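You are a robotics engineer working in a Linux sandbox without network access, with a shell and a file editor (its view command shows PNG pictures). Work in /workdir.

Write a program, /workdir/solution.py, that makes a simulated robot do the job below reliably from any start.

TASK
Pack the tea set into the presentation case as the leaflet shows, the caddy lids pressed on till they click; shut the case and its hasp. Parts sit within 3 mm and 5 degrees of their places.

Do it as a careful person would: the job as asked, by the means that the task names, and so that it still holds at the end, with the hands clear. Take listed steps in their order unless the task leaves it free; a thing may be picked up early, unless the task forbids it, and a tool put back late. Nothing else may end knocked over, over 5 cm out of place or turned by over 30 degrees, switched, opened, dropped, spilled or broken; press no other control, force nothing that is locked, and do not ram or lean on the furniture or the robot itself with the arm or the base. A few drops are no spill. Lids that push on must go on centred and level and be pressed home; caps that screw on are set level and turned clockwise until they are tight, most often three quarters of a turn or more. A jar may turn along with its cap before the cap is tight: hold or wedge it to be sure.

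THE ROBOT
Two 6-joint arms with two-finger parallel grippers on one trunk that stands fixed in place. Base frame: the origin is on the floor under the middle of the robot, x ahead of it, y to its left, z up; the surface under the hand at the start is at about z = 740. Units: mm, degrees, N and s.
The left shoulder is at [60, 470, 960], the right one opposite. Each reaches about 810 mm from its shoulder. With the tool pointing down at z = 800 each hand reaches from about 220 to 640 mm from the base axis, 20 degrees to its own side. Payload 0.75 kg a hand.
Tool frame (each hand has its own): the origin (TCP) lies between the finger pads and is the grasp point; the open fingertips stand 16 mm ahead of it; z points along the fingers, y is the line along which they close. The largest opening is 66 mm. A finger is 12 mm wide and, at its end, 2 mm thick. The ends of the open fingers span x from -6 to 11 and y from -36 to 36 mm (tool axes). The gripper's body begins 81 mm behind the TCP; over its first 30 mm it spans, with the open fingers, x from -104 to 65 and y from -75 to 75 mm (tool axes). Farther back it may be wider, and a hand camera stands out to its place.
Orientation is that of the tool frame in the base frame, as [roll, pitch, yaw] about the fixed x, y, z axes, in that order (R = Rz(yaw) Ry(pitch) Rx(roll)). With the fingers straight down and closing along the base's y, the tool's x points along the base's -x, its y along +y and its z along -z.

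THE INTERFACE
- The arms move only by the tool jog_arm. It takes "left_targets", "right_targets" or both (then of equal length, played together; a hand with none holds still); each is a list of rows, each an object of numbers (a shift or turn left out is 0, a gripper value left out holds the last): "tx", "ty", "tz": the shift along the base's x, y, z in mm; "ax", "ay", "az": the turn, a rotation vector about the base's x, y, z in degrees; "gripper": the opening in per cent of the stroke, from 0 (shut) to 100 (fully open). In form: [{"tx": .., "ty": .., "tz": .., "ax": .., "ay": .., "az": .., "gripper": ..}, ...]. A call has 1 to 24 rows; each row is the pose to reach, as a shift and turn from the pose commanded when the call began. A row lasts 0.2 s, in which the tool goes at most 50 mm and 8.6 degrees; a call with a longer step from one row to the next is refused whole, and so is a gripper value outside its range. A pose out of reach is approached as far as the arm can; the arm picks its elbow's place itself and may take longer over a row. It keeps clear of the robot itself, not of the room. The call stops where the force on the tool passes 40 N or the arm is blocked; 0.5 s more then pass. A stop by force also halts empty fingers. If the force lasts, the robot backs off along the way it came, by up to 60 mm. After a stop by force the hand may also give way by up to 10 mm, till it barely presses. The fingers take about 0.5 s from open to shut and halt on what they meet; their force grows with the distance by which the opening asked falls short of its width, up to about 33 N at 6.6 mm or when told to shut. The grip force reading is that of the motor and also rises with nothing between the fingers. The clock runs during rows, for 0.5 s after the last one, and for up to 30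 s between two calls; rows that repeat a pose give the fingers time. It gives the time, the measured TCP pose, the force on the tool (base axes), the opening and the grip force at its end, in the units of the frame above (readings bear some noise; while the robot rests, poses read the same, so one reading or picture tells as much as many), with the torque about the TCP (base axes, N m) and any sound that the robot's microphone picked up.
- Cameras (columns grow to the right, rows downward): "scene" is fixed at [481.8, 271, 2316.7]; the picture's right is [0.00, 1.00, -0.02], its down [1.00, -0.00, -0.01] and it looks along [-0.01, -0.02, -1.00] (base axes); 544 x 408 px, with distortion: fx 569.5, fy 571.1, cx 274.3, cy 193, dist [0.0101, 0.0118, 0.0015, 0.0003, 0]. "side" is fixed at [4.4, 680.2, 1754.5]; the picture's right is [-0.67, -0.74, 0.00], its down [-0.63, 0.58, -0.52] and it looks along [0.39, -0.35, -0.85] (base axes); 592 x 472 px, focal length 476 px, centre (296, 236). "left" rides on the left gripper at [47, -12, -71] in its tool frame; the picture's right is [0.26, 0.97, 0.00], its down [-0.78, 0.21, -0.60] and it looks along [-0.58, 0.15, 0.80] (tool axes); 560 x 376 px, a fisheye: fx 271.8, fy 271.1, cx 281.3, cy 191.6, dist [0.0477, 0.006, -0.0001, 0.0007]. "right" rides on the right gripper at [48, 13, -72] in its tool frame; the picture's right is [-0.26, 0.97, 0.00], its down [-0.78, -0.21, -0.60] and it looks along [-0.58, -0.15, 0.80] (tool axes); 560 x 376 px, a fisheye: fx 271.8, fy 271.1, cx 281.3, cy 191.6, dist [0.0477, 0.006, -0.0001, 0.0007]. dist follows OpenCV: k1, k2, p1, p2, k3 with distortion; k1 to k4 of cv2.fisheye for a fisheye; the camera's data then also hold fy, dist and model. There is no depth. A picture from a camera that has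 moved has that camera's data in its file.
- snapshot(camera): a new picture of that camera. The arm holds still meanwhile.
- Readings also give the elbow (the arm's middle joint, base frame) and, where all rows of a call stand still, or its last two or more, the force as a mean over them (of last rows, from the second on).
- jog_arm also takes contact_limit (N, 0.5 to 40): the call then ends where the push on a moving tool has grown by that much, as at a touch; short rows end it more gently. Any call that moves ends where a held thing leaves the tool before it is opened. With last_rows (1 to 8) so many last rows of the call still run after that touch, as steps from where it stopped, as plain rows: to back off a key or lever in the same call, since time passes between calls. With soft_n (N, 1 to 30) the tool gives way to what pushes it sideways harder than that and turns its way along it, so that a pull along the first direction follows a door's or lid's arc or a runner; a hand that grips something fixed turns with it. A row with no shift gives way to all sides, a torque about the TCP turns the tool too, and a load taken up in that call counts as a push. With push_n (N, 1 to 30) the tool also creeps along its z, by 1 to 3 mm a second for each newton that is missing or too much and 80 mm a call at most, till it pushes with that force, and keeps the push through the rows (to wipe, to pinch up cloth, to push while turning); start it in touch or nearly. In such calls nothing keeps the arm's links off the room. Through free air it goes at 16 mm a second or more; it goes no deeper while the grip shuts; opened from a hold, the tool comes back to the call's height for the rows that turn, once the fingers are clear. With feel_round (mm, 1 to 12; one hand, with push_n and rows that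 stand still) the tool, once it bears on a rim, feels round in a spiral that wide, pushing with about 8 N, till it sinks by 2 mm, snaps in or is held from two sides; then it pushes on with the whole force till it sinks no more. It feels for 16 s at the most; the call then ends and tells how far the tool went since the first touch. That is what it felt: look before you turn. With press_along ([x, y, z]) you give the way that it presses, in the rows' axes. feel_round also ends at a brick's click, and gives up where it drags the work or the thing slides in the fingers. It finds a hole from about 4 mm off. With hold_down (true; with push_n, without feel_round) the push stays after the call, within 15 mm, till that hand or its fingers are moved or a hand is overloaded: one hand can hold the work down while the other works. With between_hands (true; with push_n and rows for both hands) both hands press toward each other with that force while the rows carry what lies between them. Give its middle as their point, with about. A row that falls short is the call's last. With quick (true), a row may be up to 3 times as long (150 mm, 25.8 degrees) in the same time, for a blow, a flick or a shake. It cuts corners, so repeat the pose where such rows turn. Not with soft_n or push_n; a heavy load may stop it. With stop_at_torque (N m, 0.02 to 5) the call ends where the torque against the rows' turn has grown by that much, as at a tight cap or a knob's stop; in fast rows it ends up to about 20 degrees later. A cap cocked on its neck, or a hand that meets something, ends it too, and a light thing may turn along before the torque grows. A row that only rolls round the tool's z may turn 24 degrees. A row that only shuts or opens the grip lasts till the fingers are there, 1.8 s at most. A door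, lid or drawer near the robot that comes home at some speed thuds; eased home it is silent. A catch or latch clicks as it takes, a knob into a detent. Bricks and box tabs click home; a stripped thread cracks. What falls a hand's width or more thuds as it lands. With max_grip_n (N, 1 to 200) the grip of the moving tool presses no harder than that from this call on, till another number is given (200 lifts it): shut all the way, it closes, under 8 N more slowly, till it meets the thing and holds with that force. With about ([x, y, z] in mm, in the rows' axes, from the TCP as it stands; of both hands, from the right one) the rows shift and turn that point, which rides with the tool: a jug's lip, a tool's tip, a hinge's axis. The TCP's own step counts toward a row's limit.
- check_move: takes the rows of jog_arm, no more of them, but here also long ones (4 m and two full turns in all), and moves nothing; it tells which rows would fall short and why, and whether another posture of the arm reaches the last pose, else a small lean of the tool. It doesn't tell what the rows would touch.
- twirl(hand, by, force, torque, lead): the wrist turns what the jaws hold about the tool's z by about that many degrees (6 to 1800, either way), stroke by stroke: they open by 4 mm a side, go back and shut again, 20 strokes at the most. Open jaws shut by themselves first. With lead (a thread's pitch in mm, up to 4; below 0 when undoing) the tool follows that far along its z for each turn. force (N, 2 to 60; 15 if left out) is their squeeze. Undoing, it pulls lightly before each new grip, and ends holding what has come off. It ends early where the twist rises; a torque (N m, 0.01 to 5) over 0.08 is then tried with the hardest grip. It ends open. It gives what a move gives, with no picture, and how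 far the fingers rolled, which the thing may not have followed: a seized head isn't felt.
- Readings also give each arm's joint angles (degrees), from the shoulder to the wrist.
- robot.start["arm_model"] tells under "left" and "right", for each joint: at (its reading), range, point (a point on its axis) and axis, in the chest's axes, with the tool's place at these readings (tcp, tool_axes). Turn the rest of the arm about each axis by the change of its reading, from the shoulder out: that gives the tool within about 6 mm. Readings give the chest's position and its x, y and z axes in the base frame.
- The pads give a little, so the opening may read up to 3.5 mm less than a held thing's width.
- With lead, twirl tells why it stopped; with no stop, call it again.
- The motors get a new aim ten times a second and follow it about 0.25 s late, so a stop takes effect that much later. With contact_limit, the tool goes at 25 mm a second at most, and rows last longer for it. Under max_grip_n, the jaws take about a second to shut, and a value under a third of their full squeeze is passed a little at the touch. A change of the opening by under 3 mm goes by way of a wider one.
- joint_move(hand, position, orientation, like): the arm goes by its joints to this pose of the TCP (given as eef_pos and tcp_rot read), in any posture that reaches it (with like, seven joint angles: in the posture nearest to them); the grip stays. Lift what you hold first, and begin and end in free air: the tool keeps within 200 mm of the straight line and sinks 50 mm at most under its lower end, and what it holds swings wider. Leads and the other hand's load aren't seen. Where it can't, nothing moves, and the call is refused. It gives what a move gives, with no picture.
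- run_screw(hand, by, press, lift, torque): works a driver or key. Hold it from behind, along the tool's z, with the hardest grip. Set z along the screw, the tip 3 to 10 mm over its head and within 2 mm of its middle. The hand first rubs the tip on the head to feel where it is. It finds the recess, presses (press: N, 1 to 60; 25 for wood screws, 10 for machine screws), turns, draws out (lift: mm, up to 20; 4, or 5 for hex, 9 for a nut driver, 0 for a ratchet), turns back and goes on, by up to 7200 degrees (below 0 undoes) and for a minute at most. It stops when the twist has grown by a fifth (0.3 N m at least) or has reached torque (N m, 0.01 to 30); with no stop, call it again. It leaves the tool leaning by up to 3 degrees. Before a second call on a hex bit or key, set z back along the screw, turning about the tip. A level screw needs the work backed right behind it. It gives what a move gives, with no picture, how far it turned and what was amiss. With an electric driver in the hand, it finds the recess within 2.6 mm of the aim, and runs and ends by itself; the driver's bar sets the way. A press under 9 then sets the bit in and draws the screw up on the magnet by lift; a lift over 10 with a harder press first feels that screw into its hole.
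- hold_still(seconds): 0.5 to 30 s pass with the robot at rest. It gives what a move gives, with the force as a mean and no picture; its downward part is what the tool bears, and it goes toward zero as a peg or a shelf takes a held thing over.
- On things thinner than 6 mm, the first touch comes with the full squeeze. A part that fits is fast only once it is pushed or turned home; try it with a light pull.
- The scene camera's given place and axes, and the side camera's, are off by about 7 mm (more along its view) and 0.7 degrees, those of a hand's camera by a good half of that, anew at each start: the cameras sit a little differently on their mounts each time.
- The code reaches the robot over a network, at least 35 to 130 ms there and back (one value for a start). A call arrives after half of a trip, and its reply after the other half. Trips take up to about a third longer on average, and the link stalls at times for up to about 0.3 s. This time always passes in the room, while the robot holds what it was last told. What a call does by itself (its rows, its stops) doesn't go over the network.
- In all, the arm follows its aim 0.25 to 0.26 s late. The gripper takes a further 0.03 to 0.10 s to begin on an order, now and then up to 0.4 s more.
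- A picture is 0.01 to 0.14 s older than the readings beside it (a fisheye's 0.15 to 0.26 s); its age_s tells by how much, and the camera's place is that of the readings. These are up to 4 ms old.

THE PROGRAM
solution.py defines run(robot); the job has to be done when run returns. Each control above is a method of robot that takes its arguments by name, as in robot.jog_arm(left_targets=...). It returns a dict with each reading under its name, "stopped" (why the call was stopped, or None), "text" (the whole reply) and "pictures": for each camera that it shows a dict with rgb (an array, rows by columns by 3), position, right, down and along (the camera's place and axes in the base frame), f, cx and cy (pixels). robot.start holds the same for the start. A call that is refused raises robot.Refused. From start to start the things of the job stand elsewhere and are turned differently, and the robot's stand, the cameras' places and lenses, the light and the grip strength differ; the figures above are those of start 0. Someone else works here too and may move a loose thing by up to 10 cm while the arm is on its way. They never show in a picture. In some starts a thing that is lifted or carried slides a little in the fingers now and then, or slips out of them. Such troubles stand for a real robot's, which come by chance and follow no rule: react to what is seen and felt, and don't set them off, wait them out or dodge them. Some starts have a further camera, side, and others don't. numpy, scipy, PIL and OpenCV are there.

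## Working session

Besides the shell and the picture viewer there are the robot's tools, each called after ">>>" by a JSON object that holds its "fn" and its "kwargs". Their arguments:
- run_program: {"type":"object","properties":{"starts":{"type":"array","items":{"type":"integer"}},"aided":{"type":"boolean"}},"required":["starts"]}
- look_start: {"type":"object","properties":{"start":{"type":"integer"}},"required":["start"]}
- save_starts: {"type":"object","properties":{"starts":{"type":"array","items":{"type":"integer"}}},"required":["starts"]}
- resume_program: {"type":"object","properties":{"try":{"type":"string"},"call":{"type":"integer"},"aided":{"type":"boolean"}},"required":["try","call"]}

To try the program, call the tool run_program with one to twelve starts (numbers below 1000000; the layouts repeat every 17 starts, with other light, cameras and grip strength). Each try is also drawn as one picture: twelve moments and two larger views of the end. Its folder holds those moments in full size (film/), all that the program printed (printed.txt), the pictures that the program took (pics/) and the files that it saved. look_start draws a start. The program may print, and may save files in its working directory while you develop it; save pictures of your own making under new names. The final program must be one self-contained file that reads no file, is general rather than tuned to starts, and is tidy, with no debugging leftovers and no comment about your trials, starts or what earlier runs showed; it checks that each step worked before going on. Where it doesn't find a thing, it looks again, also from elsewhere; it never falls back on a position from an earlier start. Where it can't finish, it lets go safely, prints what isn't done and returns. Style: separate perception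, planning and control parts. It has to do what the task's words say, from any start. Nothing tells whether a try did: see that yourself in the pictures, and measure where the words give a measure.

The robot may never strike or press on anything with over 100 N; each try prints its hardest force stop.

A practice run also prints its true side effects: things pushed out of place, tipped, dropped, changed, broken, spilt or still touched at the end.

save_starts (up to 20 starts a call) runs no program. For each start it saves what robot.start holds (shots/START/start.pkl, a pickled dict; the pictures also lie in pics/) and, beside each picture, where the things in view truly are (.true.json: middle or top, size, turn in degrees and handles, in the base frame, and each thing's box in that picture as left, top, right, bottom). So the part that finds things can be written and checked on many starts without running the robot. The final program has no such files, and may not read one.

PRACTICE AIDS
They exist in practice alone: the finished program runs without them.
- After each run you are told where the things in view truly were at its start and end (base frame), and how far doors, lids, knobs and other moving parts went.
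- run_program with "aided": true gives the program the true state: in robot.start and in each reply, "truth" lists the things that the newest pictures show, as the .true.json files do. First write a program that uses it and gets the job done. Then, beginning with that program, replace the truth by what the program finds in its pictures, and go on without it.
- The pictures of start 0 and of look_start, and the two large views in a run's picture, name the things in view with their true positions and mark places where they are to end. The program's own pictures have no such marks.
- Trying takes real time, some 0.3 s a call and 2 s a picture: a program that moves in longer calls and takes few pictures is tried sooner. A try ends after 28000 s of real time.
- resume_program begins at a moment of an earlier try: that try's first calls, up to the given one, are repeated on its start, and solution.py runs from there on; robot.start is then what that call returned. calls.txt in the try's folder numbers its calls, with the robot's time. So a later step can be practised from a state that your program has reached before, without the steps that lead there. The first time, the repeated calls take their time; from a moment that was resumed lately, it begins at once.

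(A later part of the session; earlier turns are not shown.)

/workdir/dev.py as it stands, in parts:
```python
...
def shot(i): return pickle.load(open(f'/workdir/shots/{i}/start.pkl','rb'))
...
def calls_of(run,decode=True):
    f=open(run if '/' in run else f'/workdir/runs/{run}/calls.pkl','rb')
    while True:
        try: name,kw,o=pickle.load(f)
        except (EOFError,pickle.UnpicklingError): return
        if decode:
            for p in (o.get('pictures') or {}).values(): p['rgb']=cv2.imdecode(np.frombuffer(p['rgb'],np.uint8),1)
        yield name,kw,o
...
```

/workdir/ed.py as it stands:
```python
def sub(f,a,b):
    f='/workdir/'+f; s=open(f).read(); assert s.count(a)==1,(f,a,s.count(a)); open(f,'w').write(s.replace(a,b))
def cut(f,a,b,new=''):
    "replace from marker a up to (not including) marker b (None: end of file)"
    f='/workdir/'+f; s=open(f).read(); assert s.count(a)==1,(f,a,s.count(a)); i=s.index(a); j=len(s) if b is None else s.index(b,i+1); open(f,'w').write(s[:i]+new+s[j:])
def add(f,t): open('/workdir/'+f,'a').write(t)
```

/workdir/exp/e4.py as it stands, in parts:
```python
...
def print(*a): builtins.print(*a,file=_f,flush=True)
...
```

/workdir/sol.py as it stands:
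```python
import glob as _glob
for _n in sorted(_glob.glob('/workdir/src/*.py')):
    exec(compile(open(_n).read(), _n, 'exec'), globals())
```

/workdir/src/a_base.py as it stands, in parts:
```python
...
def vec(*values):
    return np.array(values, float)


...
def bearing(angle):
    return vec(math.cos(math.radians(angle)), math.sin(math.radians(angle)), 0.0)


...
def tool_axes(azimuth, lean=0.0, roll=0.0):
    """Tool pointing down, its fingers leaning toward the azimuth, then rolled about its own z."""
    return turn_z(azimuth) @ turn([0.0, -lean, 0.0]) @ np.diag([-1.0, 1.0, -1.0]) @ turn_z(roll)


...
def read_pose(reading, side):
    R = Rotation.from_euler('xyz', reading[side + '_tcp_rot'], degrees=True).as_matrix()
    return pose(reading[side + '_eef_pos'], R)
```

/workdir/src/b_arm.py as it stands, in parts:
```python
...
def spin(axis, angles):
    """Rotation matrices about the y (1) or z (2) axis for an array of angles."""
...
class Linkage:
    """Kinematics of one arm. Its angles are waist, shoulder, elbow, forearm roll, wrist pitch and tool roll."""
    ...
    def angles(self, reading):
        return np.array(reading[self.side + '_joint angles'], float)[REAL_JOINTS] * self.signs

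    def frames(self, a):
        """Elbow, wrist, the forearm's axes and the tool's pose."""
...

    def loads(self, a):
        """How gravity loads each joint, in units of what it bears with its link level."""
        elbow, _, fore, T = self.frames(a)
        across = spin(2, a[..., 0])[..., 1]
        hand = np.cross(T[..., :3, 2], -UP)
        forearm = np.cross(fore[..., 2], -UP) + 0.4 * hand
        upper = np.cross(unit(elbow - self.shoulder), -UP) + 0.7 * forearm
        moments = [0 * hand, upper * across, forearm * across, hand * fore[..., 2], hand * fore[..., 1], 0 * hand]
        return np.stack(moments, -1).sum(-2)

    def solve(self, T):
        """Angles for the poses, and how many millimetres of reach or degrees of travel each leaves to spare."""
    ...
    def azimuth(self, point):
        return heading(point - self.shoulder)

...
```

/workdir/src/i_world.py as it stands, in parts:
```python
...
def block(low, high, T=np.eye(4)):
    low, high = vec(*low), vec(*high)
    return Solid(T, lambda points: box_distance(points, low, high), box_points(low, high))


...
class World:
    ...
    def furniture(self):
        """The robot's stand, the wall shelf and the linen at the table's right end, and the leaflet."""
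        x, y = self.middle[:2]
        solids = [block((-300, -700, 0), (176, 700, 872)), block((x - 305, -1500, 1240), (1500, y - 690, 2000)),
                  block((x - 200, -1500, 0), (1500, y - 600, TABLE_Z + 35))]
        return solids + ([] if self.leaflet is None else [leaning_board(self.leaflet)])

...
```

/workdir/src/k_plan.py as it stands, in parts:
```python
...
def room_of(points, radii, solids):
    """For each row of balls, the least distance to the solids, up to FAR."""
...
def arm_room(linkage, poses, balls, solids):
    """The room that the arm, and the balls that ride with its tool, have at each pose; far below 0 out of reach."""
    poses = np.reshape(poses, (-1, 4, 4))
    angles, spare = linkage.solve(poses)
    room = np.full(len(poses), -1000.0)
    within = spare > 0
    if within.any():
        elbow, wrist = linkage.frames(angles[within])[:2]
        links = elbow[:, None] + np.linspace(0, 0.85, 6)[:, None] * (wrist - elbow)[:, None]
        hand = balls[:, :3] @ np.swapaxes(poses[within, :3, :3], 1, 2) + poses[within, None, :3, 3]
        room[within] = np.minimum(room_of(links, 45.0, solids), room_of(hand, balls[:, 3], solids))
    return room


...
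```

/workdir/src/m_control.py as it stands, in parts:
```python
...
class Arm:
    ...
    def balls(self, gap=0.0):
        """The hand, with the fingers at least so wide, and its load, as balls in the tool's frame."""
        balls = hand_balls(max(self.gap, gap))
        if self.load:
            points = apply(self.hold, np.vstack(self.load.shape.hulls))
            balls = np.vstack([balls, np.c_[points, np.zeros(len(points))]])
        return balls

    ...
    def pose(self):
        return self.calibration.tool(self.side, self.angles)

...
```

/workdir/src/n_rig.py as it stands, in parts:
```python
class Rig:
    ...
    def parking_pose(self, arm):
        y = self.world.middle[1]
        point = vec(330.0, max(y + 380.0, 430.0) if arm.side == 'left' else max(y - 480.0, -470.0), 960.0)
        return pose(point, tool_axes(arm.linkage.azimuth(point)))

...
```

```bash
cd /workdir; cat src/l_grasp.py
```

```text
# ======================================================================
# Planning: grasps, and the legs by which a part gets to its place
# ======================================================================

HOVER, OPEN_PLAY, RELEASE_PLAY = 62.0, 14.0, 7.0
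RISKY = 4.0
SHARP_FEET = {RED_CADDY: 8.0, GREEN_CADDY: 8.0, RED_LID: 8.0, GREEN_LID: 8.0, POT_LID: 8.0, SAUCER: 6.0, SCOOP: 3.0}


def opening(shape, play):
    return min(shape.width + play, FULL_GAP)


def ring_grasps(shape, leans):
    """The tool's poses in the part's frame, by lean and by azimuth; the fingers close across the part's axis."""
    height, depth = shape.grip
    pad = pose(-vec(PAD_X, 0.0, depth))
    return np.array([[pose([x, 0.0, height], tool_axes(azimuth, lean)) @ pad for x, azimuth in shape.holds] for lean in leans])


def lean_of(poses):
    return np.degrees(np.arccos(np.clip(-poses[..., 2, 2], -1, 1)))


def backed_off(poses, distance):
    """The poses drawn back along their axes; those that lean much are righted on the way, to keep the wrist bent."""
    righting = np.maximum(lean_of(poses) - 42.0, 0.0)[..., None] * min(distance / HOVER, 1.0)
    turns = small_poses(np.concatenate([0 * poses[..., :3, 2], unit(np.cross(UP, poses[..., :3, 2])) * righting], -1))
    righted = turns @ poses
    righted[..., :3, 3] = poses[..., :3, 3] - distance * righted[..., :3, 2]
    return righted


def facing(shape, T, linkage):
    """The same pose, but a round part is turned about its axis to face the way it leans, or away from the shoulder."""
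    if not shape.round:
        return T
    way = -UP if 0.98 > abs(T[2, 2]) else bearing(linkage.azimuth(T[:3, 3]))
    return T @ pose(R=turn_z(heading(way @ T[:3, :3])))


def pose_risks(linkage, poses, gap, ground, others, dip):
    """How risky each pose is for taking or leaving a part, coming along the tool's axis; inf where it will not do.

    The fingers may reach so far (dip) into the ground.
    """
    shape, poses = poses.shape[:-2], poses.reshape(-1, 4, 4)
    angles, spare = linkage.solve(poses)
    lean = lean_of(poses)
    keep = np.flatnonzero((spare > 1.0) & (lean < 63.0))
    balls = hand_balls(gap)
    tips = balls[:, 2] > 10.0
    depth, room = np.zeros(len(poses)), np.full(len(poses), FAR)
    depth[keep] = np.minimum(arm_room(linkage, poses[keep], balls[tips], ground), 0.0)
    keep = keep[depth[keep] > -dip]
    for distance, solids, where in ((dip, ground, ~tips), (0.0, others, slice(None)), (18.0, others, slice(None)),
                                    (40.0, others, slice(None)), (HOVER, ground + others, slice(None))):
        if len(keep):
            clear = arm_room(linkage, backed_off(poses[keep], distance), balls[where], solids)
            room[keep] = np.minimum(room[keep], clear + 8.0 * (solids is ground))
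            keep = keep[clear > (0.0 if solids is ground else 1.5)]
    merits = (np.minimum(room, 12.0) + 1.5 * depth - 0.12 * lean - 0.002 * lean ** 2 + 0.25 * np.minimum(spare, 22.0)
              - 0.012 * np.abs(angles[:, 5]))
    risks = np.full(len(poses), np.inf)
    risks[keep] = np.exp(-merits[keep] / 6.0)
    return risks.reshape(shape)


class Target:
    """Where a part is to be set down: on the ground, or at its place in the case."""

    def __init__(self, T, place=None):
        self.T, self.place = T, place
        self.entry, self.sunk = (place.entry, place.sunk) if place else (0.0, 0.0)

    def poses(self, shape, linkage):
        """The target's pose, in each of the turns about the upright that will do."""
        turns = [0.0, 180.0] if shape is SCOOP else [0.0]
        if shape.round and self.T[2, 2] > 0.5:
            turns = np.arange(0, 360, 15.0) + linkage.azimuth(self.T[:3, 3]) - heading(self.T[:3, 0])
        return np.array([turned_about(self.T, self.T[:3, 3], turn_z(angle)) for angle in turns])


class Leg:
    """One carry: the arm, its grasp, and where the part is set down."""

    def __init__(self, risk, arm, grasp, target):
        self.risk, self.arm, self.grasp, self.target = risk, arm, grasp, target


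def safest(legs):
    return min((leg for leg in legs if leg), key=lambda leg: leg.risk, default=None)


class LegPlanner:
    """Finds carries for one part among the others."""

    def __init__(self, rig, part, but=(), case=None):
        """The parts in but are left out, and the case may be taken to stand at another pose."""
        world = rig.world
        self.rig, self.world, self.part, self.shape = rig, world, part, part.shape
        self.ground = world.grounds(case)
        self.obstacles = world.furniture() + world.case_solids(case)[1:] + world.part_solids([part, *but])
        self.others = {arm: self.obstacles + [rig.parked_hand(rig.other(arm))] for arm in rig.arms}
        self.leans = np.arange(-100, 101, 10) if part.tilt > 35 else np.r_[-55:-44:5, -40:41:10, 45:56:5]
        self.grasps = ring_grasps(self.shape, self.leans)
        self.known = {}

    def can_take(self):
        return any(self.pick_risks(arm, self.part.T).min() < RISKY for arm in self.rig.arms)

    def pick_risks(self, arm, T):
        key = arm, T.tobytes()
            poses = facing(self.shape, T, arm.linkage) @ self.grasps
            self.known[key] = pose_risks(arm.linkage, poses, opening(self.shape, OPEN_PLAY), self.ground, self.others[arm], 1.0)

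    def place_risks(self, arm, target, grasps):
        """Risks and poses of the tool, for each of the target's turns and each grasp."""
        poses = target.poses(self.shape, arm.linkage)[:, None] @ grasps
        others = [solid for solid in self.others[arm] if solid.distance(apply(solid.to_own, target.T[:3, 3])) > 1.0]
        return pose_risks(arm.linkage, poses, opening(self.shape, RELEASE_PLAY), self.ground, others, 5.0), poses

    def arrival_risks(self, arm, target):
        """For each grasp, the risk of the best way to set the part down."""
        key = arm, target
            alike = self.shape.round and target.T[2, 2] > 0.999
            grasps = self.grasps[:, :1] if alike else self.grasps
            risks = self.place_risks(arm, target, grasps.reshape(-1, 4, 4))[0].min(0).reshape(grasps.shape[:2])
            self.known[key] = risks * (2.0 if target.place else 1.0)

    def leg(self, T, target):
        """The best single carry from the pose T to the target, or None."""
        legs = []
        for arm in self.rig.arms:
            if max(arm.linkage.distance(T[:3, 3]), arm.linkage.distance(target.T[:3, 3])) < 775.0:
                risks = self.pick_risks(arm, T)
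                if np.isfinite(risks).any():
                    risks = risks + self.arrival_risks(arm, target) + 0.002 * np.abs(self.leans)[:, None] * (T[2, 2] > 0.8)
                if np.isfinite(risks).any():
                    grasp = facing(self.shape, T, arm.linkage) @ self.grasps[np.unravel_index(risks.argmin(), risks.shape)]
                    legs.append(Leg(risks.min() + 0.04 * self.rig.is_parked(arm), arm, inverse(T) @ grasp, target))
        return safest(legs)

    def free_spots(self, cost, count, keep_out=None):
        """Level spots with room around them, the cheapest first and some way apart."""
        world, radius = self.world, min(self.shape.span, 28.0)
        points = world.middle + np.stack(np.meshgrid(np.arange(-176, 260, 8.0), np.arange(-520, 520, 12.0), [0.0]), -1).reshape(-1, 3)
        points[:, 2] = world.ground(points)
        ring = Edges.circle(np.zeros(3), radius + 4.0, ANY_CHANGE, 8).point
        around = points[:, None] + ring
        level = np.all(world.ground(around) == points[:, 2:], 1) & world.in_work_area(around).all(1)
        points = points[level & ~world.over_case(points)]
        column = points[:, None] + UP * vec(6, 20, 40, 70)[:, None]
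        room = room_of(column, radius, self.obstacles + world.case_solids())
        costs = cost(points) - 2.0 * np.minimum(room, 30.0)
        costs[room < 8.0] = np.inf
        if keep_out is not None:
            costs[keep_out(points, self.shape.span)] = np.inf
        spots = []
        while len(spots) < count and np.isfinite(costs.min()):
            spots.append(points[costs.argmin()])
            costs[np.linalg.norm(points - spots[-1], axis=1) < 55.0] = np.inf
        return spots

    def rests(self, spot, tilt, azimuth):
        """Targets on the ground at the spot, with the part tilted by so much, in the turns that differ."""
        turns = [0.0] if self.shape.round and tilt < 45 else np.arange(0, 180 if self.shape is SCOOP else 360, 45.0)
        for yaw in turns:
            T = pose(spot, turn_z(azimuth + yaw) @ turn([0.0, tilt, 0.0]))
            if tilt > 45:
                T = shifted(T, (spot - apply(T, self.shape.middle)) * vec(1, 1, 0))
            T = self.world.dropped(self.shape, T)
            points = apply(T, np.vstack(self.shape.hulls))
            low = points[points[:, 2] < spot[2] + 12.0]
            if (np.all(self.world.ground(low) == spot[2]) and self.world.in_work_area(low - vec(8, 0, 0)).all()
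                    and room_of(points[None], 0.0, self.obstacles + self.world.case_solids())[0] > 5.0):
                yield Target(T)

    def by_way_of(self, relay, target):
        """The first of two legs, with the risk of both."""
        second = self.leg(relay.T, target)
        first = second and self.leg(self.part.T, relay)
        return first and Leg(first.risk + second.risk + 0.25, first.arm, first.grasp, relay)

    def nearest_linkage(self, T):
        return min((arm.linkage for arm in self.rig.arms), key=lambda linkage: linkage.distance(T[:3, 3]))

    def plan(self, target):
        """The first leg of the best way to the target, straight there or by way of a free spot; or None."""
        best = self.leg(self.part.T, target)
        ends = [self.nearest_linkage(T).shoulder for T in (self.part.T, target.T)]

        def stretch(points):
            return np.max([np.abs(np.linalg.norm((points - end)[:, :2], axis=1) - 400.0) for end in ends], 0)

        if not best or best.risk > 0.9:
            for number, spot in enumerate(self.free_spots(stretch, 6)):
                best = safest([best] + [self.by_way_of(relay, target) for relay in self.rests(spot, 0.0, 0.0)])
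                if best and best.risk < 1.0 + number:
                    break
        return best or self.fetch()

    def way_down(self, arm):
        """A free spot on which the arm can set down the part as it holds it."""
        here, grasp = self.part.T[:3, 3], inverse(arm.hold)[None]
        spots = self.free_spots(lambda points: np.linalg.norm(points - here, axis=1), 8)
        for tilt in (0.0, 18.0, 63.0, 90.0):
            for spot in spots:
                for rest in self.rests(spot, tilt, arm.linkage.azimuth(spot)):
                    if self.place_risks(arm, rest, grasp)[0].min() < 3.0:
                        return rest
        raise Trouble('no spot is found to set down the %s' % self.shape.name)

    def fetch(self, keep_out=None):
        """A leg that takes the part to where its arm works best, upright if that can be, else lying handily; or None."""
        T, linkage = self.part.T, self.nearest_linkage(self.part.T)
        spots = self.free_spots(lambda points: np.abs(np.linalg.norm((points - linkage.shoulder)[:, :2], axis=1) - 420.0)
                                + 0.2 * np.linalg.norm(points - T[:3, 3], axis=1), 5, keep_out)
        tipped = [18.0] + [tilt for tilt in self.shape.tilts if tilt % 180] if self.part.tilt > 35 else []
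        for tilt in [0.0] + tipped:
            best = None
            for spot in spots:
                righted = Target(self.world.dropped(self.shape, pose(spot, turn([0.0, 18.0, 0.0]))))
                best = safest([best] + [self.by_way_of(rest, righted) if tilt > 45 else self.leg(T, rest)
                                        for rest in self.rests(spot, tilt, linkage.azimuth(spot))])
                if best and best.risk < 0.5:
                    break
            if best:
                return best
        return None


def plan_leg(rig, parts, target):
    """One of the parts with its next leg toward the target; or a neighbour that hinders it, with a leg out of the way."""
    plans = []
    for part in sorted(parts, key=lambda part: norm(part.middle - target.T[:3, 3])):
        leg = LegPlanner(rig, part).plan(target)
        if leg and leg.risk < RISKY:
            return part, leg
        plans += [(part, leg)] if leg else []
    for part in parts:
        if not LegPlanner(rig, part).can_take():
            near = [other for other in rig.world.parts if not other.place and 0.0 < norm(other.middle - part.middle) < 160.0]
            near.sort(key=lambda other: norm(other.middle - part.middle))
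            for but in [[other] for other in near] + [near[:count] for count in range(2, len(near) + 1)]:
                leg = LegPlanner(rig, part, but).can_take() and LegPlanner(rig, but[0]).fetch(
                    lambda points, radius: np.linalg.norm(points - part.middle, axis=1) < 150.0)
                if leg:
                    return but[0], leg
    if not plans:
        raise Trouble('no way is found to take the %s' % parts[0].shape.name)
    return min(plans, key=lambda plan: plan[1].risk)


def stop_height(arm, target):
    """How high over its seat the arm's load hangs when it is seated or the fingertips are about to meet the rim."""
    tips = apply(inverse(arm.hold), hand_balls(arm.gap)[:, :3])[:, 2].min()
    return max(target.sunk + 0.4 - tips, 0.0) if target.sunk or not target.place else 0.0


def way_in(rig, arm, seat, target):
    """The tool's poses that take its load from just over the rim to just under it.

    A part with a sharp foot goes in tipped: its low edge dips past the rim and slides to the wall; then it is righted.
    In a well the low edge leads; a lid that goes over a neck trails it.
    """
    shape, foot = arm.load.shape, apply(seat, arm.hold[:3, 3])
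    lowest = stop_height(arm, target) - target.entry

    def posed(way, tilt, shift, height):
        tipped = turned_about(seat, foot, turn(np.cross(UP, way) * (tilt if target.sunk else -tilt)))
        return shifted(tipped, way * shift + UP * (target.entry + max(height, lowest)))

    way = unit(np.cross(seat[:3, 1], UP))
    if target.place and shape in SHARP_FEET:
        tilt, ways = SHARP_FEET[shape], [way, -way]
        balls, solids = hand_balls(arm.gap), rig.world.obstacles([arm.load])
        rooms = [min(arm_room(arm.linkage, [posed(way, tilt, -2.0, 5.0), posed(way, tilt, 2.5, -1.0)],
                              balls[balls[:, 2] < 0.0], solids).min(), 8.0)
                 + way @ bearing(arm.linkage.azimuth(foot)) for way in ways]
        way = ways[np.argmax(rooms)]
        say('   way', way, np.round(rooms, 1))  #DEV
        if max(rooms) > -1.0:
            return [posed(way, *step) for step in ((tilt, -2.0, 5.5), (tilt, -2.0, -2.0), (tilt, 2.8, -4.0),
                                                   (0.0, 1.5, -5.5), (0.0, 0.0, -7.0))]
    return [posed(way, 0.0, 0.0, 3.0), posed(way, 0.0, 0.0, -7.0)]
```

```bash
cd /workdir; cat > /tmp/e.py <<'E'
from ed import *
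sub('src/b_arm.py','''    def loads(self, a):''','''    def balls(self, a):
        """For each row of angles, the middles of balls that enclose the elbow's housing and the forearm; and their radii."""
        elbow, wrist = self.frames(a)[:2]
        waist = spin(2, a[:, 0])
        knee = self.shoulder + (waist @ spin(1, a[:, 1]))[..., 2] * self.upper * math.cos(math.radians(self.bend))
        forearm = elbow[:, None] + vec(0.0, 0.15, 0.35, 0.52, 0.68, 0.85)[:, None] * (wrist - elbow)[:, None]
        housing, across = np.hstack([knee[:, None], forearm[:, :2]]), 28.0 * waist[:, None, :, 1]
        return np.hstack([housing - across, housing + across, forearm[:, 2:]]), np.repeat([26.0, 45.0], [6, 4])

    def loads(self, a):''')
sub('src/k_plan.py','''        elbow, wrist = linkage.frames(angles[within])[:2]
        links = elbow[:, None] + np.linspace(0, 0.85, 6)[:, None] * (wrist - elbow)[:, None]
''','')
sub('src/k_plan.py','room_of(links, 45.0, solids)','room_of(*linkage.balls(angles[within]), solids)')
sub('src/i_world.py','block((x - 305, -1500, 1240), (1500, y - 690, 2000))','block((x - 332, -1500, 1260), (1500, y - 635, 2000))')
E
./py /tmp/e.py; cat > exp/el.py <<'E'
from mk import *
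mid={0: [462.0, 140.0], 5: [452.0, 130.0], 6: [504.0, 122.0], 15: [498.0, 226.0], 10:[458,80], 2:[464,70]}
for r in sorted(glob.glob('/workdir/runs/*_start*')):
    s=int(r.split('start')[1])%17
    if s not in mid or not os.path.exists(r+'/calls.pkl'): continue
    x,y=mid[s]; shelf=[block((x - 332, -1500, 1260), (1500, y - 635, 2000))]; L=None; out=[]
    for n,k,o in calls_of(os.path.basename(r),False):
        if n=='start': L=Linkage(shot(s),'right')
        if 'right_elbow' in o:
            a=L.solve(read_pose(o,'right'))[0]; rm=room_of(*L.balls(a[None]),shelf)[0]
            out.append((round(rm),n[:3],'B' if o.get('stopped') else ''))
    print(r[-11:],sorted(set(out))[:8])
E
./py exp/el.py
```

```text
010_start10 [(40, 'jog', ''), (40, 'sta', '')]
/011_start0 [(0, 'jog', ''), (7, 'jog', ''), (9, 'jog', ''), (40, 'jog', ''), (40, 'sta', '')]
/012_start2 [(40, 'jog', ''), (40, 'sta', '')]
/012_start5 [(4, 'jog', ''), (5, 'jog', ''), (6, 'jog', ''), (16, 'jog', ''), (27, 'jog', ''), (30, 'jog', ''), (30, 'sta', ''), (40, 'jog', '')]
/012_start6 [(27, 'jog', ''), (39, 'jog', ''), (40, 'jog', ''), (40, 'sta', '')]
013_start10 [(40, 'jog', ''), (40, 'sta', '')]
013_start15 [(-10, 'jog', ''), (-9, 'jog', ''), (-7, 'jog', ''), (16, 'jog', ''), (21, 'jog', ''), (40, 'jog', ''), (40, 'sta', '')]
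/017_start0 [(2, 'jog', ''), (3, 'jog', ''), (4, 'jog', ''), (8, 'jog', ''), (10, 'jog', ''), (40, 'jog', ''), (40, 'sta', '')]
/017_start6 [(38, 'jog', ''), (39, 'jog', ''), (40, 'jog', ''), (40, 'sta', '')]
/019_start6 [(40, 'jog', ''), (40, 'sta', '')]
/020_start6 [(40, 'jog', ''), (40, 'sta', '')]
/021_start6 [(20, 'jog', ''), (24, 'jog', ''), (34, 'jog', ''), (38, 'jog', ''), (39, 'jog', ''), (40, 'jog', ''), (40, 'jog', 'B'), (40, 'sta', '')]
024_start10 [(40, 'jog', ''), (40, 'sta', '')]
/025_start0 [(0, 'jog', ''), (0, 'jog', 'B'), (1, 'jog', ''), (2, 'jog', ''), (3, 'jog', ''), (4, 'jog', ''), (6, 'jog', ''), (7, 'jog', '')]
/025_start2 [(40, 'jog', ''), (40, 'jog', 'B'), (40, 'sta', '')]
```

```bash
cd /workdir; cat > /tmp/e.py <<'E'
from ed import *
sub('src/i_world.py','block((x - 332, -1500, 1260), (1500, y - 635, 2000))','block((x - 338, -1500, 1256), (1500, y - 627, 2000))')
sub('src/n_rig.py','''        point = vec(330.0, max(y + 380.0, 430.0) if arm.side == 'left' else max(y - 480.0, -470.0), 960.0)
        return pose(point, tool_axes(arm.linkage.azimuth(point)))''','''        azimuth = arm.linkage.azimuth(vec(330.0, max(y + 380.0, 430.0) if arm.side == 'left' else max(y - 480.0, -470.0), 0.0))
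        return pose(arm.linkage.shoulder + 275.0 * bearing(azimuth), tool_axes(azimuth))''')
E
./py /tmp/e.py; cat exp/mock.py; cat py sol.py
```

```text
"planning-level dry run: perfect arms, perception stubbed"
import sys,types
from mk import *
import sol
G=vars(sol)
class Mock:
    class Refused(Exception): pass
    def __init__(s,rig,start):
        s.rig=rig; s.start=start; s.n=0; s.t=0; s.snaps=0
        s.T={a.side:a.linkage.tool(a.angles) for a in rig.arms}; s.gap={a.side:66. for a in rig.arms}; s.last=s.reply()
        for a in rig.arms: a.drive.command=s.T[a.side]; a.robot=s; a.drive.x[:]=0; a.drive.learn=lambda *a:None; a.drive.restart=lambda *a:None
        rig.robot=rig.eyes.robot=s
    def note(s,*a,**k): pass
    def reply(s):
        o=dict(stopped=None,text='',time_s=s.t)
        for k,T in s.T.items(): o.update({k+'_eef_pos':T[:3,3].copy(),k+'_tcp_rot':Rotation.from_matrix(T[:3,:3]).as_euler('xyz',degrees=True),k+'_finger_gap':s.gap[k],k+'_force':[0,0,0],k+'_finger_force':0.})
        s.last=o; return o
    def jog_arm(s,**k):
        s.n+=1
        for side in SIDES:
            rows=k.get(side+'_targets')
            if rows:
                assert len(rows)<=24; s.t+=.2*len(rows)+.5; r=rows[-1]; s.T[side]=moved(s.T[side],np.array([r.get(x,0) for x in ROW_KEYS]))
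                if 'gripper' in r:
                    s.gap0=s.gap[side]; s.gap[side]=r['gripper']*.66
                    if r['gripper']==0 and 'max_grip_n' in k:
                        arm=s.rig.arms[side=='right']; p=min(s.rig.world.parts,key=lambda p:norm(p.middle-arm.pose[:3,3]))
                        s.gap[side]=26 if s.rig.world.lid_touched else p.shape.width-1 if k['max_grip_n']<100 else s.gap0-14
        o=s.reply()
        o['heard']='snap' if s.n%2==0 else None
        return o
    def hold_still(s,**k): return s.reply()
    def snapshot(s,camera):
        s.n+=1; s.snaps+=1; p=dict(s.start['pictures'][camera])
        if camera!='scene':
            C=s.T[camera]@s.rig.calibration.base[camera]; p.update(position=C[:3,3],right=C[:3,0],down=C[:3,1],along=C[:3,2])
        return dict(s.reply(),pictures={camera:p})
DEEP='deep' in sys.argv
def stub(name,f):
    orig=G[name]
    def g(*a,**k):
        if DEEP: orig(*a,**k)
        return f(*a,**k)
    G[name]=g
stub('see_again',lambda w,v,p,*a,**k:Part(p.shape,w.dropped(p.shape,pose(p.T[:3,3],turn_onto(p.T[:3,2],UP)@p.T[:3,:3])) if 1<p.tilt<22 and getattr(p,'touched',0) else p.T,.9))
stub('see_packed',lambda w,v,p,*a,**k:Part(p.shape,p.T,.9))
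def _ih(v,tool,shape,hold): return Part(shape,tool@hold,.9)
stub('see_in_hand',_ih)
_carry=Arm.carry
def carry(s,p,h):
    if p: p.touched=1
    _carry(s,p,h)
Arm.carry=carry
def locate(s,v): v.support={}; v.astray=[]; v.anchor=s.world.case
Eyes.locate=locate
VERB='v' in sys.argv
G['say']=lambda *a:print(*a) if VERB or not str(a[0]).startswith('  ') else None
G['dev_trouble']=lambda e:(print('!!',e),isinstance(e,Trouble) or __import__('traceback').print_exc())
G['dev_view']=G['checkpoint']=G['dev_note']=G['dev_snap']=lambda *a,**k:None
def _hasp(w,v):
    w.looks=getattr(w,'looks',0)+1; return (5,np.zeros(3)) if w.looks<3 else (90,np.zeros(3))
G['see_hasp']=_hasp
def mock_rig(i):
    rig,D=rig_of(i); return rig,Mock(rig,next(calls_of(RUNS[i]))[2])

def stock(s): raise SystemExit('stock wanted: '+str([x.name for x in s.world.missing()]))
Rig.take_stock=stock
def bearings(s):
    for a in s.arms: s.park(a)
Rig.get_bearings=bearings
def mock_job(i):
    rig,m=mock_rig(i); rig.world.unknown=[]; rig.world.lid_touched=rig.world.hasp_shut=False; job=Job.__new__(Job); job.rig=rig; job.world=rig.world; job.handler=Handler(rig); job.inspected=False; return job,m
if __name__=='__main__':
    for i in [int(a) for a in sys.argv[1:] if a.isdigit()]:
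        job,m=mock_job(i); t0=time.process_time(); print('=====',i,job.world.case[:2,3],job.world.middle[:2])
        if 'haul' in sys.argv: G['PLACES']=[]
        try: job.work()
        except (Trouble,SystemExit) as e: print('FAILED',e)
        print('calls',m.n,'cpu %.0f'%(time.process_time()-t0),flush=True)
#!/bin/bash
OMP_NUM_THREADS=1 OPENBLAS_NUM_THREADS=1 PYTHONPATH=/workdir:/workdir/exp:$PYTHONPATH exec python3 "$@"
import glob as _glob
for _n in sorted(_glob.glob('/workdir/src/*.py')):
    exec(compile(open(_n).read(), _n, 'exec'), globals())
```

```bash
cd /workdir; (timeout 550 ./py exp/mock.py 15 5 > /tmp/m1.txt 2>&1 &  timeout 550 ./py exp/mock.py 0 6 > /tmp/m2.txt 2>&1; wait); cut -c1-150 /tmp/m1.txt | head -80; grep -v '^ leg' /tmp/m2.txt | cut -c1-150
```

```text
===== 15 [623.48 217.54] [498. 226.]
 way [(623.0, 218.0, -19), (567.0, 217.0, -19), (510.0, 216.0, -19), (510.0, 216.0, -43), (510.0, 216.0, -66), (510.0, 216.0, -90)] ['saucer', 'saucer
 way [(623.0, 218.0, -19), (567.0, 217.0, -19), (510.0, 216.0, -19), (510.0, 216.0, -43), (510.0, 216.0, -66), (510.0, 216.0, -90)] ['saucer', 'saucer
 way [(623.0, 218.0, -19), (567.0, 217.0, -19), (510.0, 216.0, -19), (510.0, 216.0, -43), (510.0, 216.0, -66), (510.0, 216.0, -90)] ['saucer', 'green 
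 way [(623.0, 218.0, -19), (567.0, 217.0, -19), (510.0, 216.0, -19), (510.0, 216.0, -43), (510.0, 216.0, -66), (510.0, 216.0, -90)] ['green caddy']
 way [(623.0, 218.0, -19), (567.0, 217.0, -19), (510.0, 216.0, -19), (510.0, 216.0, -43), (510.0, 216.0, -66), (510.0, 216.0, -90)] []
 haul left 48.300000000000004 [-108.    -78.85] lean 0 23 1.29
 leg teapot left risk 0.46 lean 0 tilt 0 final
 leg pitcher left risk 0.18 lean 0 tilt 0 final
 leg infuser left risk 0.20 lean 0 tilt 0 final
 leg sieve left risk 0.37 lean 20 tilt 0 final
 leg teapot lid left risk 0.52 lean 20 tilt 0 final
 leg red caddy left risk 0.18 lean 0 tilt 0 final
 leg green caddy left risk 0.24 lean 10 tilt 0 final
 leg red lid left risk 0.25 lean 10 tilt 0 final
 leg green lid left risk 0.32 lean 10 tilt 0 final
 leg saucer 1 left risk 0.18 lean 0 tilt 0 final
 leg saucer 2 left risk 0.25 lean 0 tilt 0 final
 leg saucer 3 right risk 0.96 lean 30 tilt 0 [402.  -6. 748.]
packing the saucer 3: the right arm finds no free way
!! the right arm finds no free way
 leg saucer 3 right risk 1.00 lean 30 tilt 0 [402.  -6. 748.]
packing the saucer 3: the right arm finds no free way
!! the right arm finds no free way
 leg saucer 3 right risk 1.00 lean 30 tilt 0 [402.  -6. 748.]
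packing the saucer 3: the right arm finds no free way
!! the right arm finds no free way
 leg saucer 3 right risk 1.00 lean 30 tilt 0 [402.  -6. 748.]
packing the saucer 3: the right arm finds no free way
!! the right arm finds no free way
 leg saucer 3 right risk 1.00 lean 30 tilt 0 [402.  -6. 748.]
packing the saucer 3: the right arm finds no free way
!! the right arm finds no free way
 leg saucer 3 right risk 1.00 lean 30 tilt 0 [402.  -6. 748.]
packing the saucer 3: the right arm finds no free way
!! the right arm finds no free way
 leg saucer 3 right risk 1.00 lean 30 tilt 0 [402.  -6. 748.]
packing the saucer 3: the right arm finds no free way
!! the right arm finds no free way
 leg saucer 3 right risk 1.00 lean 30 tilt 0 [402.  -6. 748.]
packing the saucer 3: the right arm finds no free way
!! the right arm finds no free way
 leg saucer 3 right risk 1.00 lean 30 tilt 0 [402.  -6. 748.]
packing the saucer 3: the right arm finds no free way
!! the right arm finds no free way
 leg saucer 3 right risk 1.00 lean 30 tilt 0 [402.  -6. 748.]
packing the saucer 3: the right arm finds no free way
!! the right arm finds no free way
 leg saucer 3 right risk 1.00 lean 30 tilt 0 [402.  -6. 748.]
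packing the saucer 3: the right arm finds no free way
!! the right arm finds no free way
 leg saucer 3 right risk 1.00 lean 30 tilt 0 [402.  -6. 748.]
packing the saucer 3: the right arm finds no free way
!! the right arm finds no free way
FAILED packing the saucer 3 has failed
calls 257 cpu 67
===== 0 [502.77 179.29] [462. 140.]
 way [(503.0, 179.0, -10), (446.0, 170.0, -10), (446.0, 170.0, -33), (446.0, 170.0, -56), (446.0, 170.0, -79), (457.0, 150.0, -90)] ['sieve', 'saucer'
 way [(503.0, 179.0, -10), (446.0, 170.0, -10), (446.0, 170.0, -33), (446.0, 170.0, -56), (446.0, 170.0, -79), (457.0, 150.0, -90)] ['sieve', 'cup']
 way [(503.0, 179.0, -10), (446.0, 170.0, -10), (446.0, 170.0, -33), (446.0, 170.0, -56), (446.0, 170.0, -79), (457.0, 150.0, -90)] ['cup']
turning the case toward the robot: the right arm finds no free way
!! the right arm finds no free way
 way [(503.0, 179.0, -10), (446.0, 170.0, -10), (446.0, 170.0, -33), (446.0, 170.0, -56), (446.0, 170.0, -79), (457.0, 150.0, -90)] ['cup']
turning the case toward the robot: the right arm finds no free way
!! the right arm finds no free way
 way [(503.0, 179.0, -10), (446.0, 170.0, -10), (446.0, 170.0, -33), (446.0, 170.0, -56), (446.0, 170.0, -79), (457.0, 150.0, -90)] ['cup']
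turning the case toward the robot: the right arm finds no free way
!! the right arm finds no free way
 way [(503.0, 179.0, -10), (446.0, 170.0, -10), (446.0, 170.0, -33), (446.0, 170.0, -56), (446.0, 170.0, -79), (457.0, 150.0, -90)] ['cup']
turning the case toward the robot: the right arm finds no free way
!! the right arm finds no free way
 way [(503.0, 179.0, -10), (446.0, 170.0, -10), (446.0, 170.0, -33), (446.0, 170.0, -56), (446.0, 170.0, -79), (457.0, 150.0, -90)] ['cup']
turning the case toward the robot: the right arm finds no free way
!! the right arm finds no free way
 way [(503.0, 179.0, -10), (446.0, 170.0, -10), (446.0, 170.0, -33), (446.0, 170.0, -56), (446.0, 170.0, -79), (457.0, 150.0, -90)] ['cup']
turning the case toward the robot: the right arm finds no free way
!! the right arm finds no free way
 way [(503.0, 179.0, -10), (446.0, 170.0, -10), (446.0, 170.0, -33), (446.0, 170.0, -56), (446.0, 170.0, -79), (457.0, 150.0, -90)] ['cup']
turning the case toward the robot: the right arm finds no free way
!! the right arm finds no free way
 way [(503.0, 179.0, -10), (446.0, 170.0, -10), (446.0, 170.0, -33), (446.0, 170.0, -56), (446.0, 170.0, -79), (457.0, 150.0, -90)] ['cup']
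turning the case toward the robot: the right arm finds no free way
!! the right arm finds no free way
 way [(503.0, 179.0, -10), (446.0, 170.0, -10), (446.0, 170.0, -33), (446.0, 170.0, -56), (446.0, 170.0, -79), (457.0, 150.0, -90)] ['cup']
turning the case toward the robot: the right arm finds no free way
!! the right arm finds no free way
 way [(503.0, 179.0, -10), (446.0, 170.0, -10), (446.0, 170.0, -33), (446.0, 170.0, -56), (446.0, 170.0, -79), (457.0, 150.0, -90)] ['cup']
turning the case toward the robot: the right arm finds no free way
!! the right arm finds no free way
 way [(503.0, 179.0, -10), (446.0, 170.0, -10), (446.0, 170.0, -33), (446.0, 170.0, -56), (446.0, 170.0, -79), (457.0, 150.0, -90)] ['cup']
turning the case toward the robot: the right arm finds no free way
!! the right arm finds no free way
 way [(503.0, 179.0, -10), (446.0, 170.0, -10), (446.0, 170.0, -33), (446.0, 170.0, -56), (446.0, 170.0, -79), (457.0, 150.0, -90)] ['cup']
turning the case toward the robot: the right arm finds no free way
!! the right arm finds no free way
 way [(503.0, 179.0, -10), (446.0, 170.0, -10), (446.0, 170.0, -33), (446.0, 170.0, -56), (446.0, 170.0, -79), (457.0, 150.0, -90)] ['cup']
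turning the case toward the robot: the right arm finds no free way
!! the right arm finds no free way
 way [(503.0, 179.0, -10), (446.0, 170.0, -10), (446.0, 170.0, -33), (446.0, 170.0, -56), (446.0, 170.0, -79), (457.0, 150.0, -90)] ['cup']
turning the case toward the robot: the right arm finds no free way
!! the right arm finds no free way
FAILED turning the case toward the robot has failed
calls 29 cpu 99
===== 6 [562.14 145.  ] [504. 122.]
 way [(562.0, 145.0, 175), (508.0, 135.0, 175), (494.0, 132.0, -167), (494.0, 132.0, -143), (494.0, 132.0, -120), (494.0, 132.0, -96)] []
 haul left 48.300000000000004 [ 34.   -78.85] lean 0 23 1.29
 lid left lean 50 40
 hasp left lean 42
calls 430 cpu 32
```

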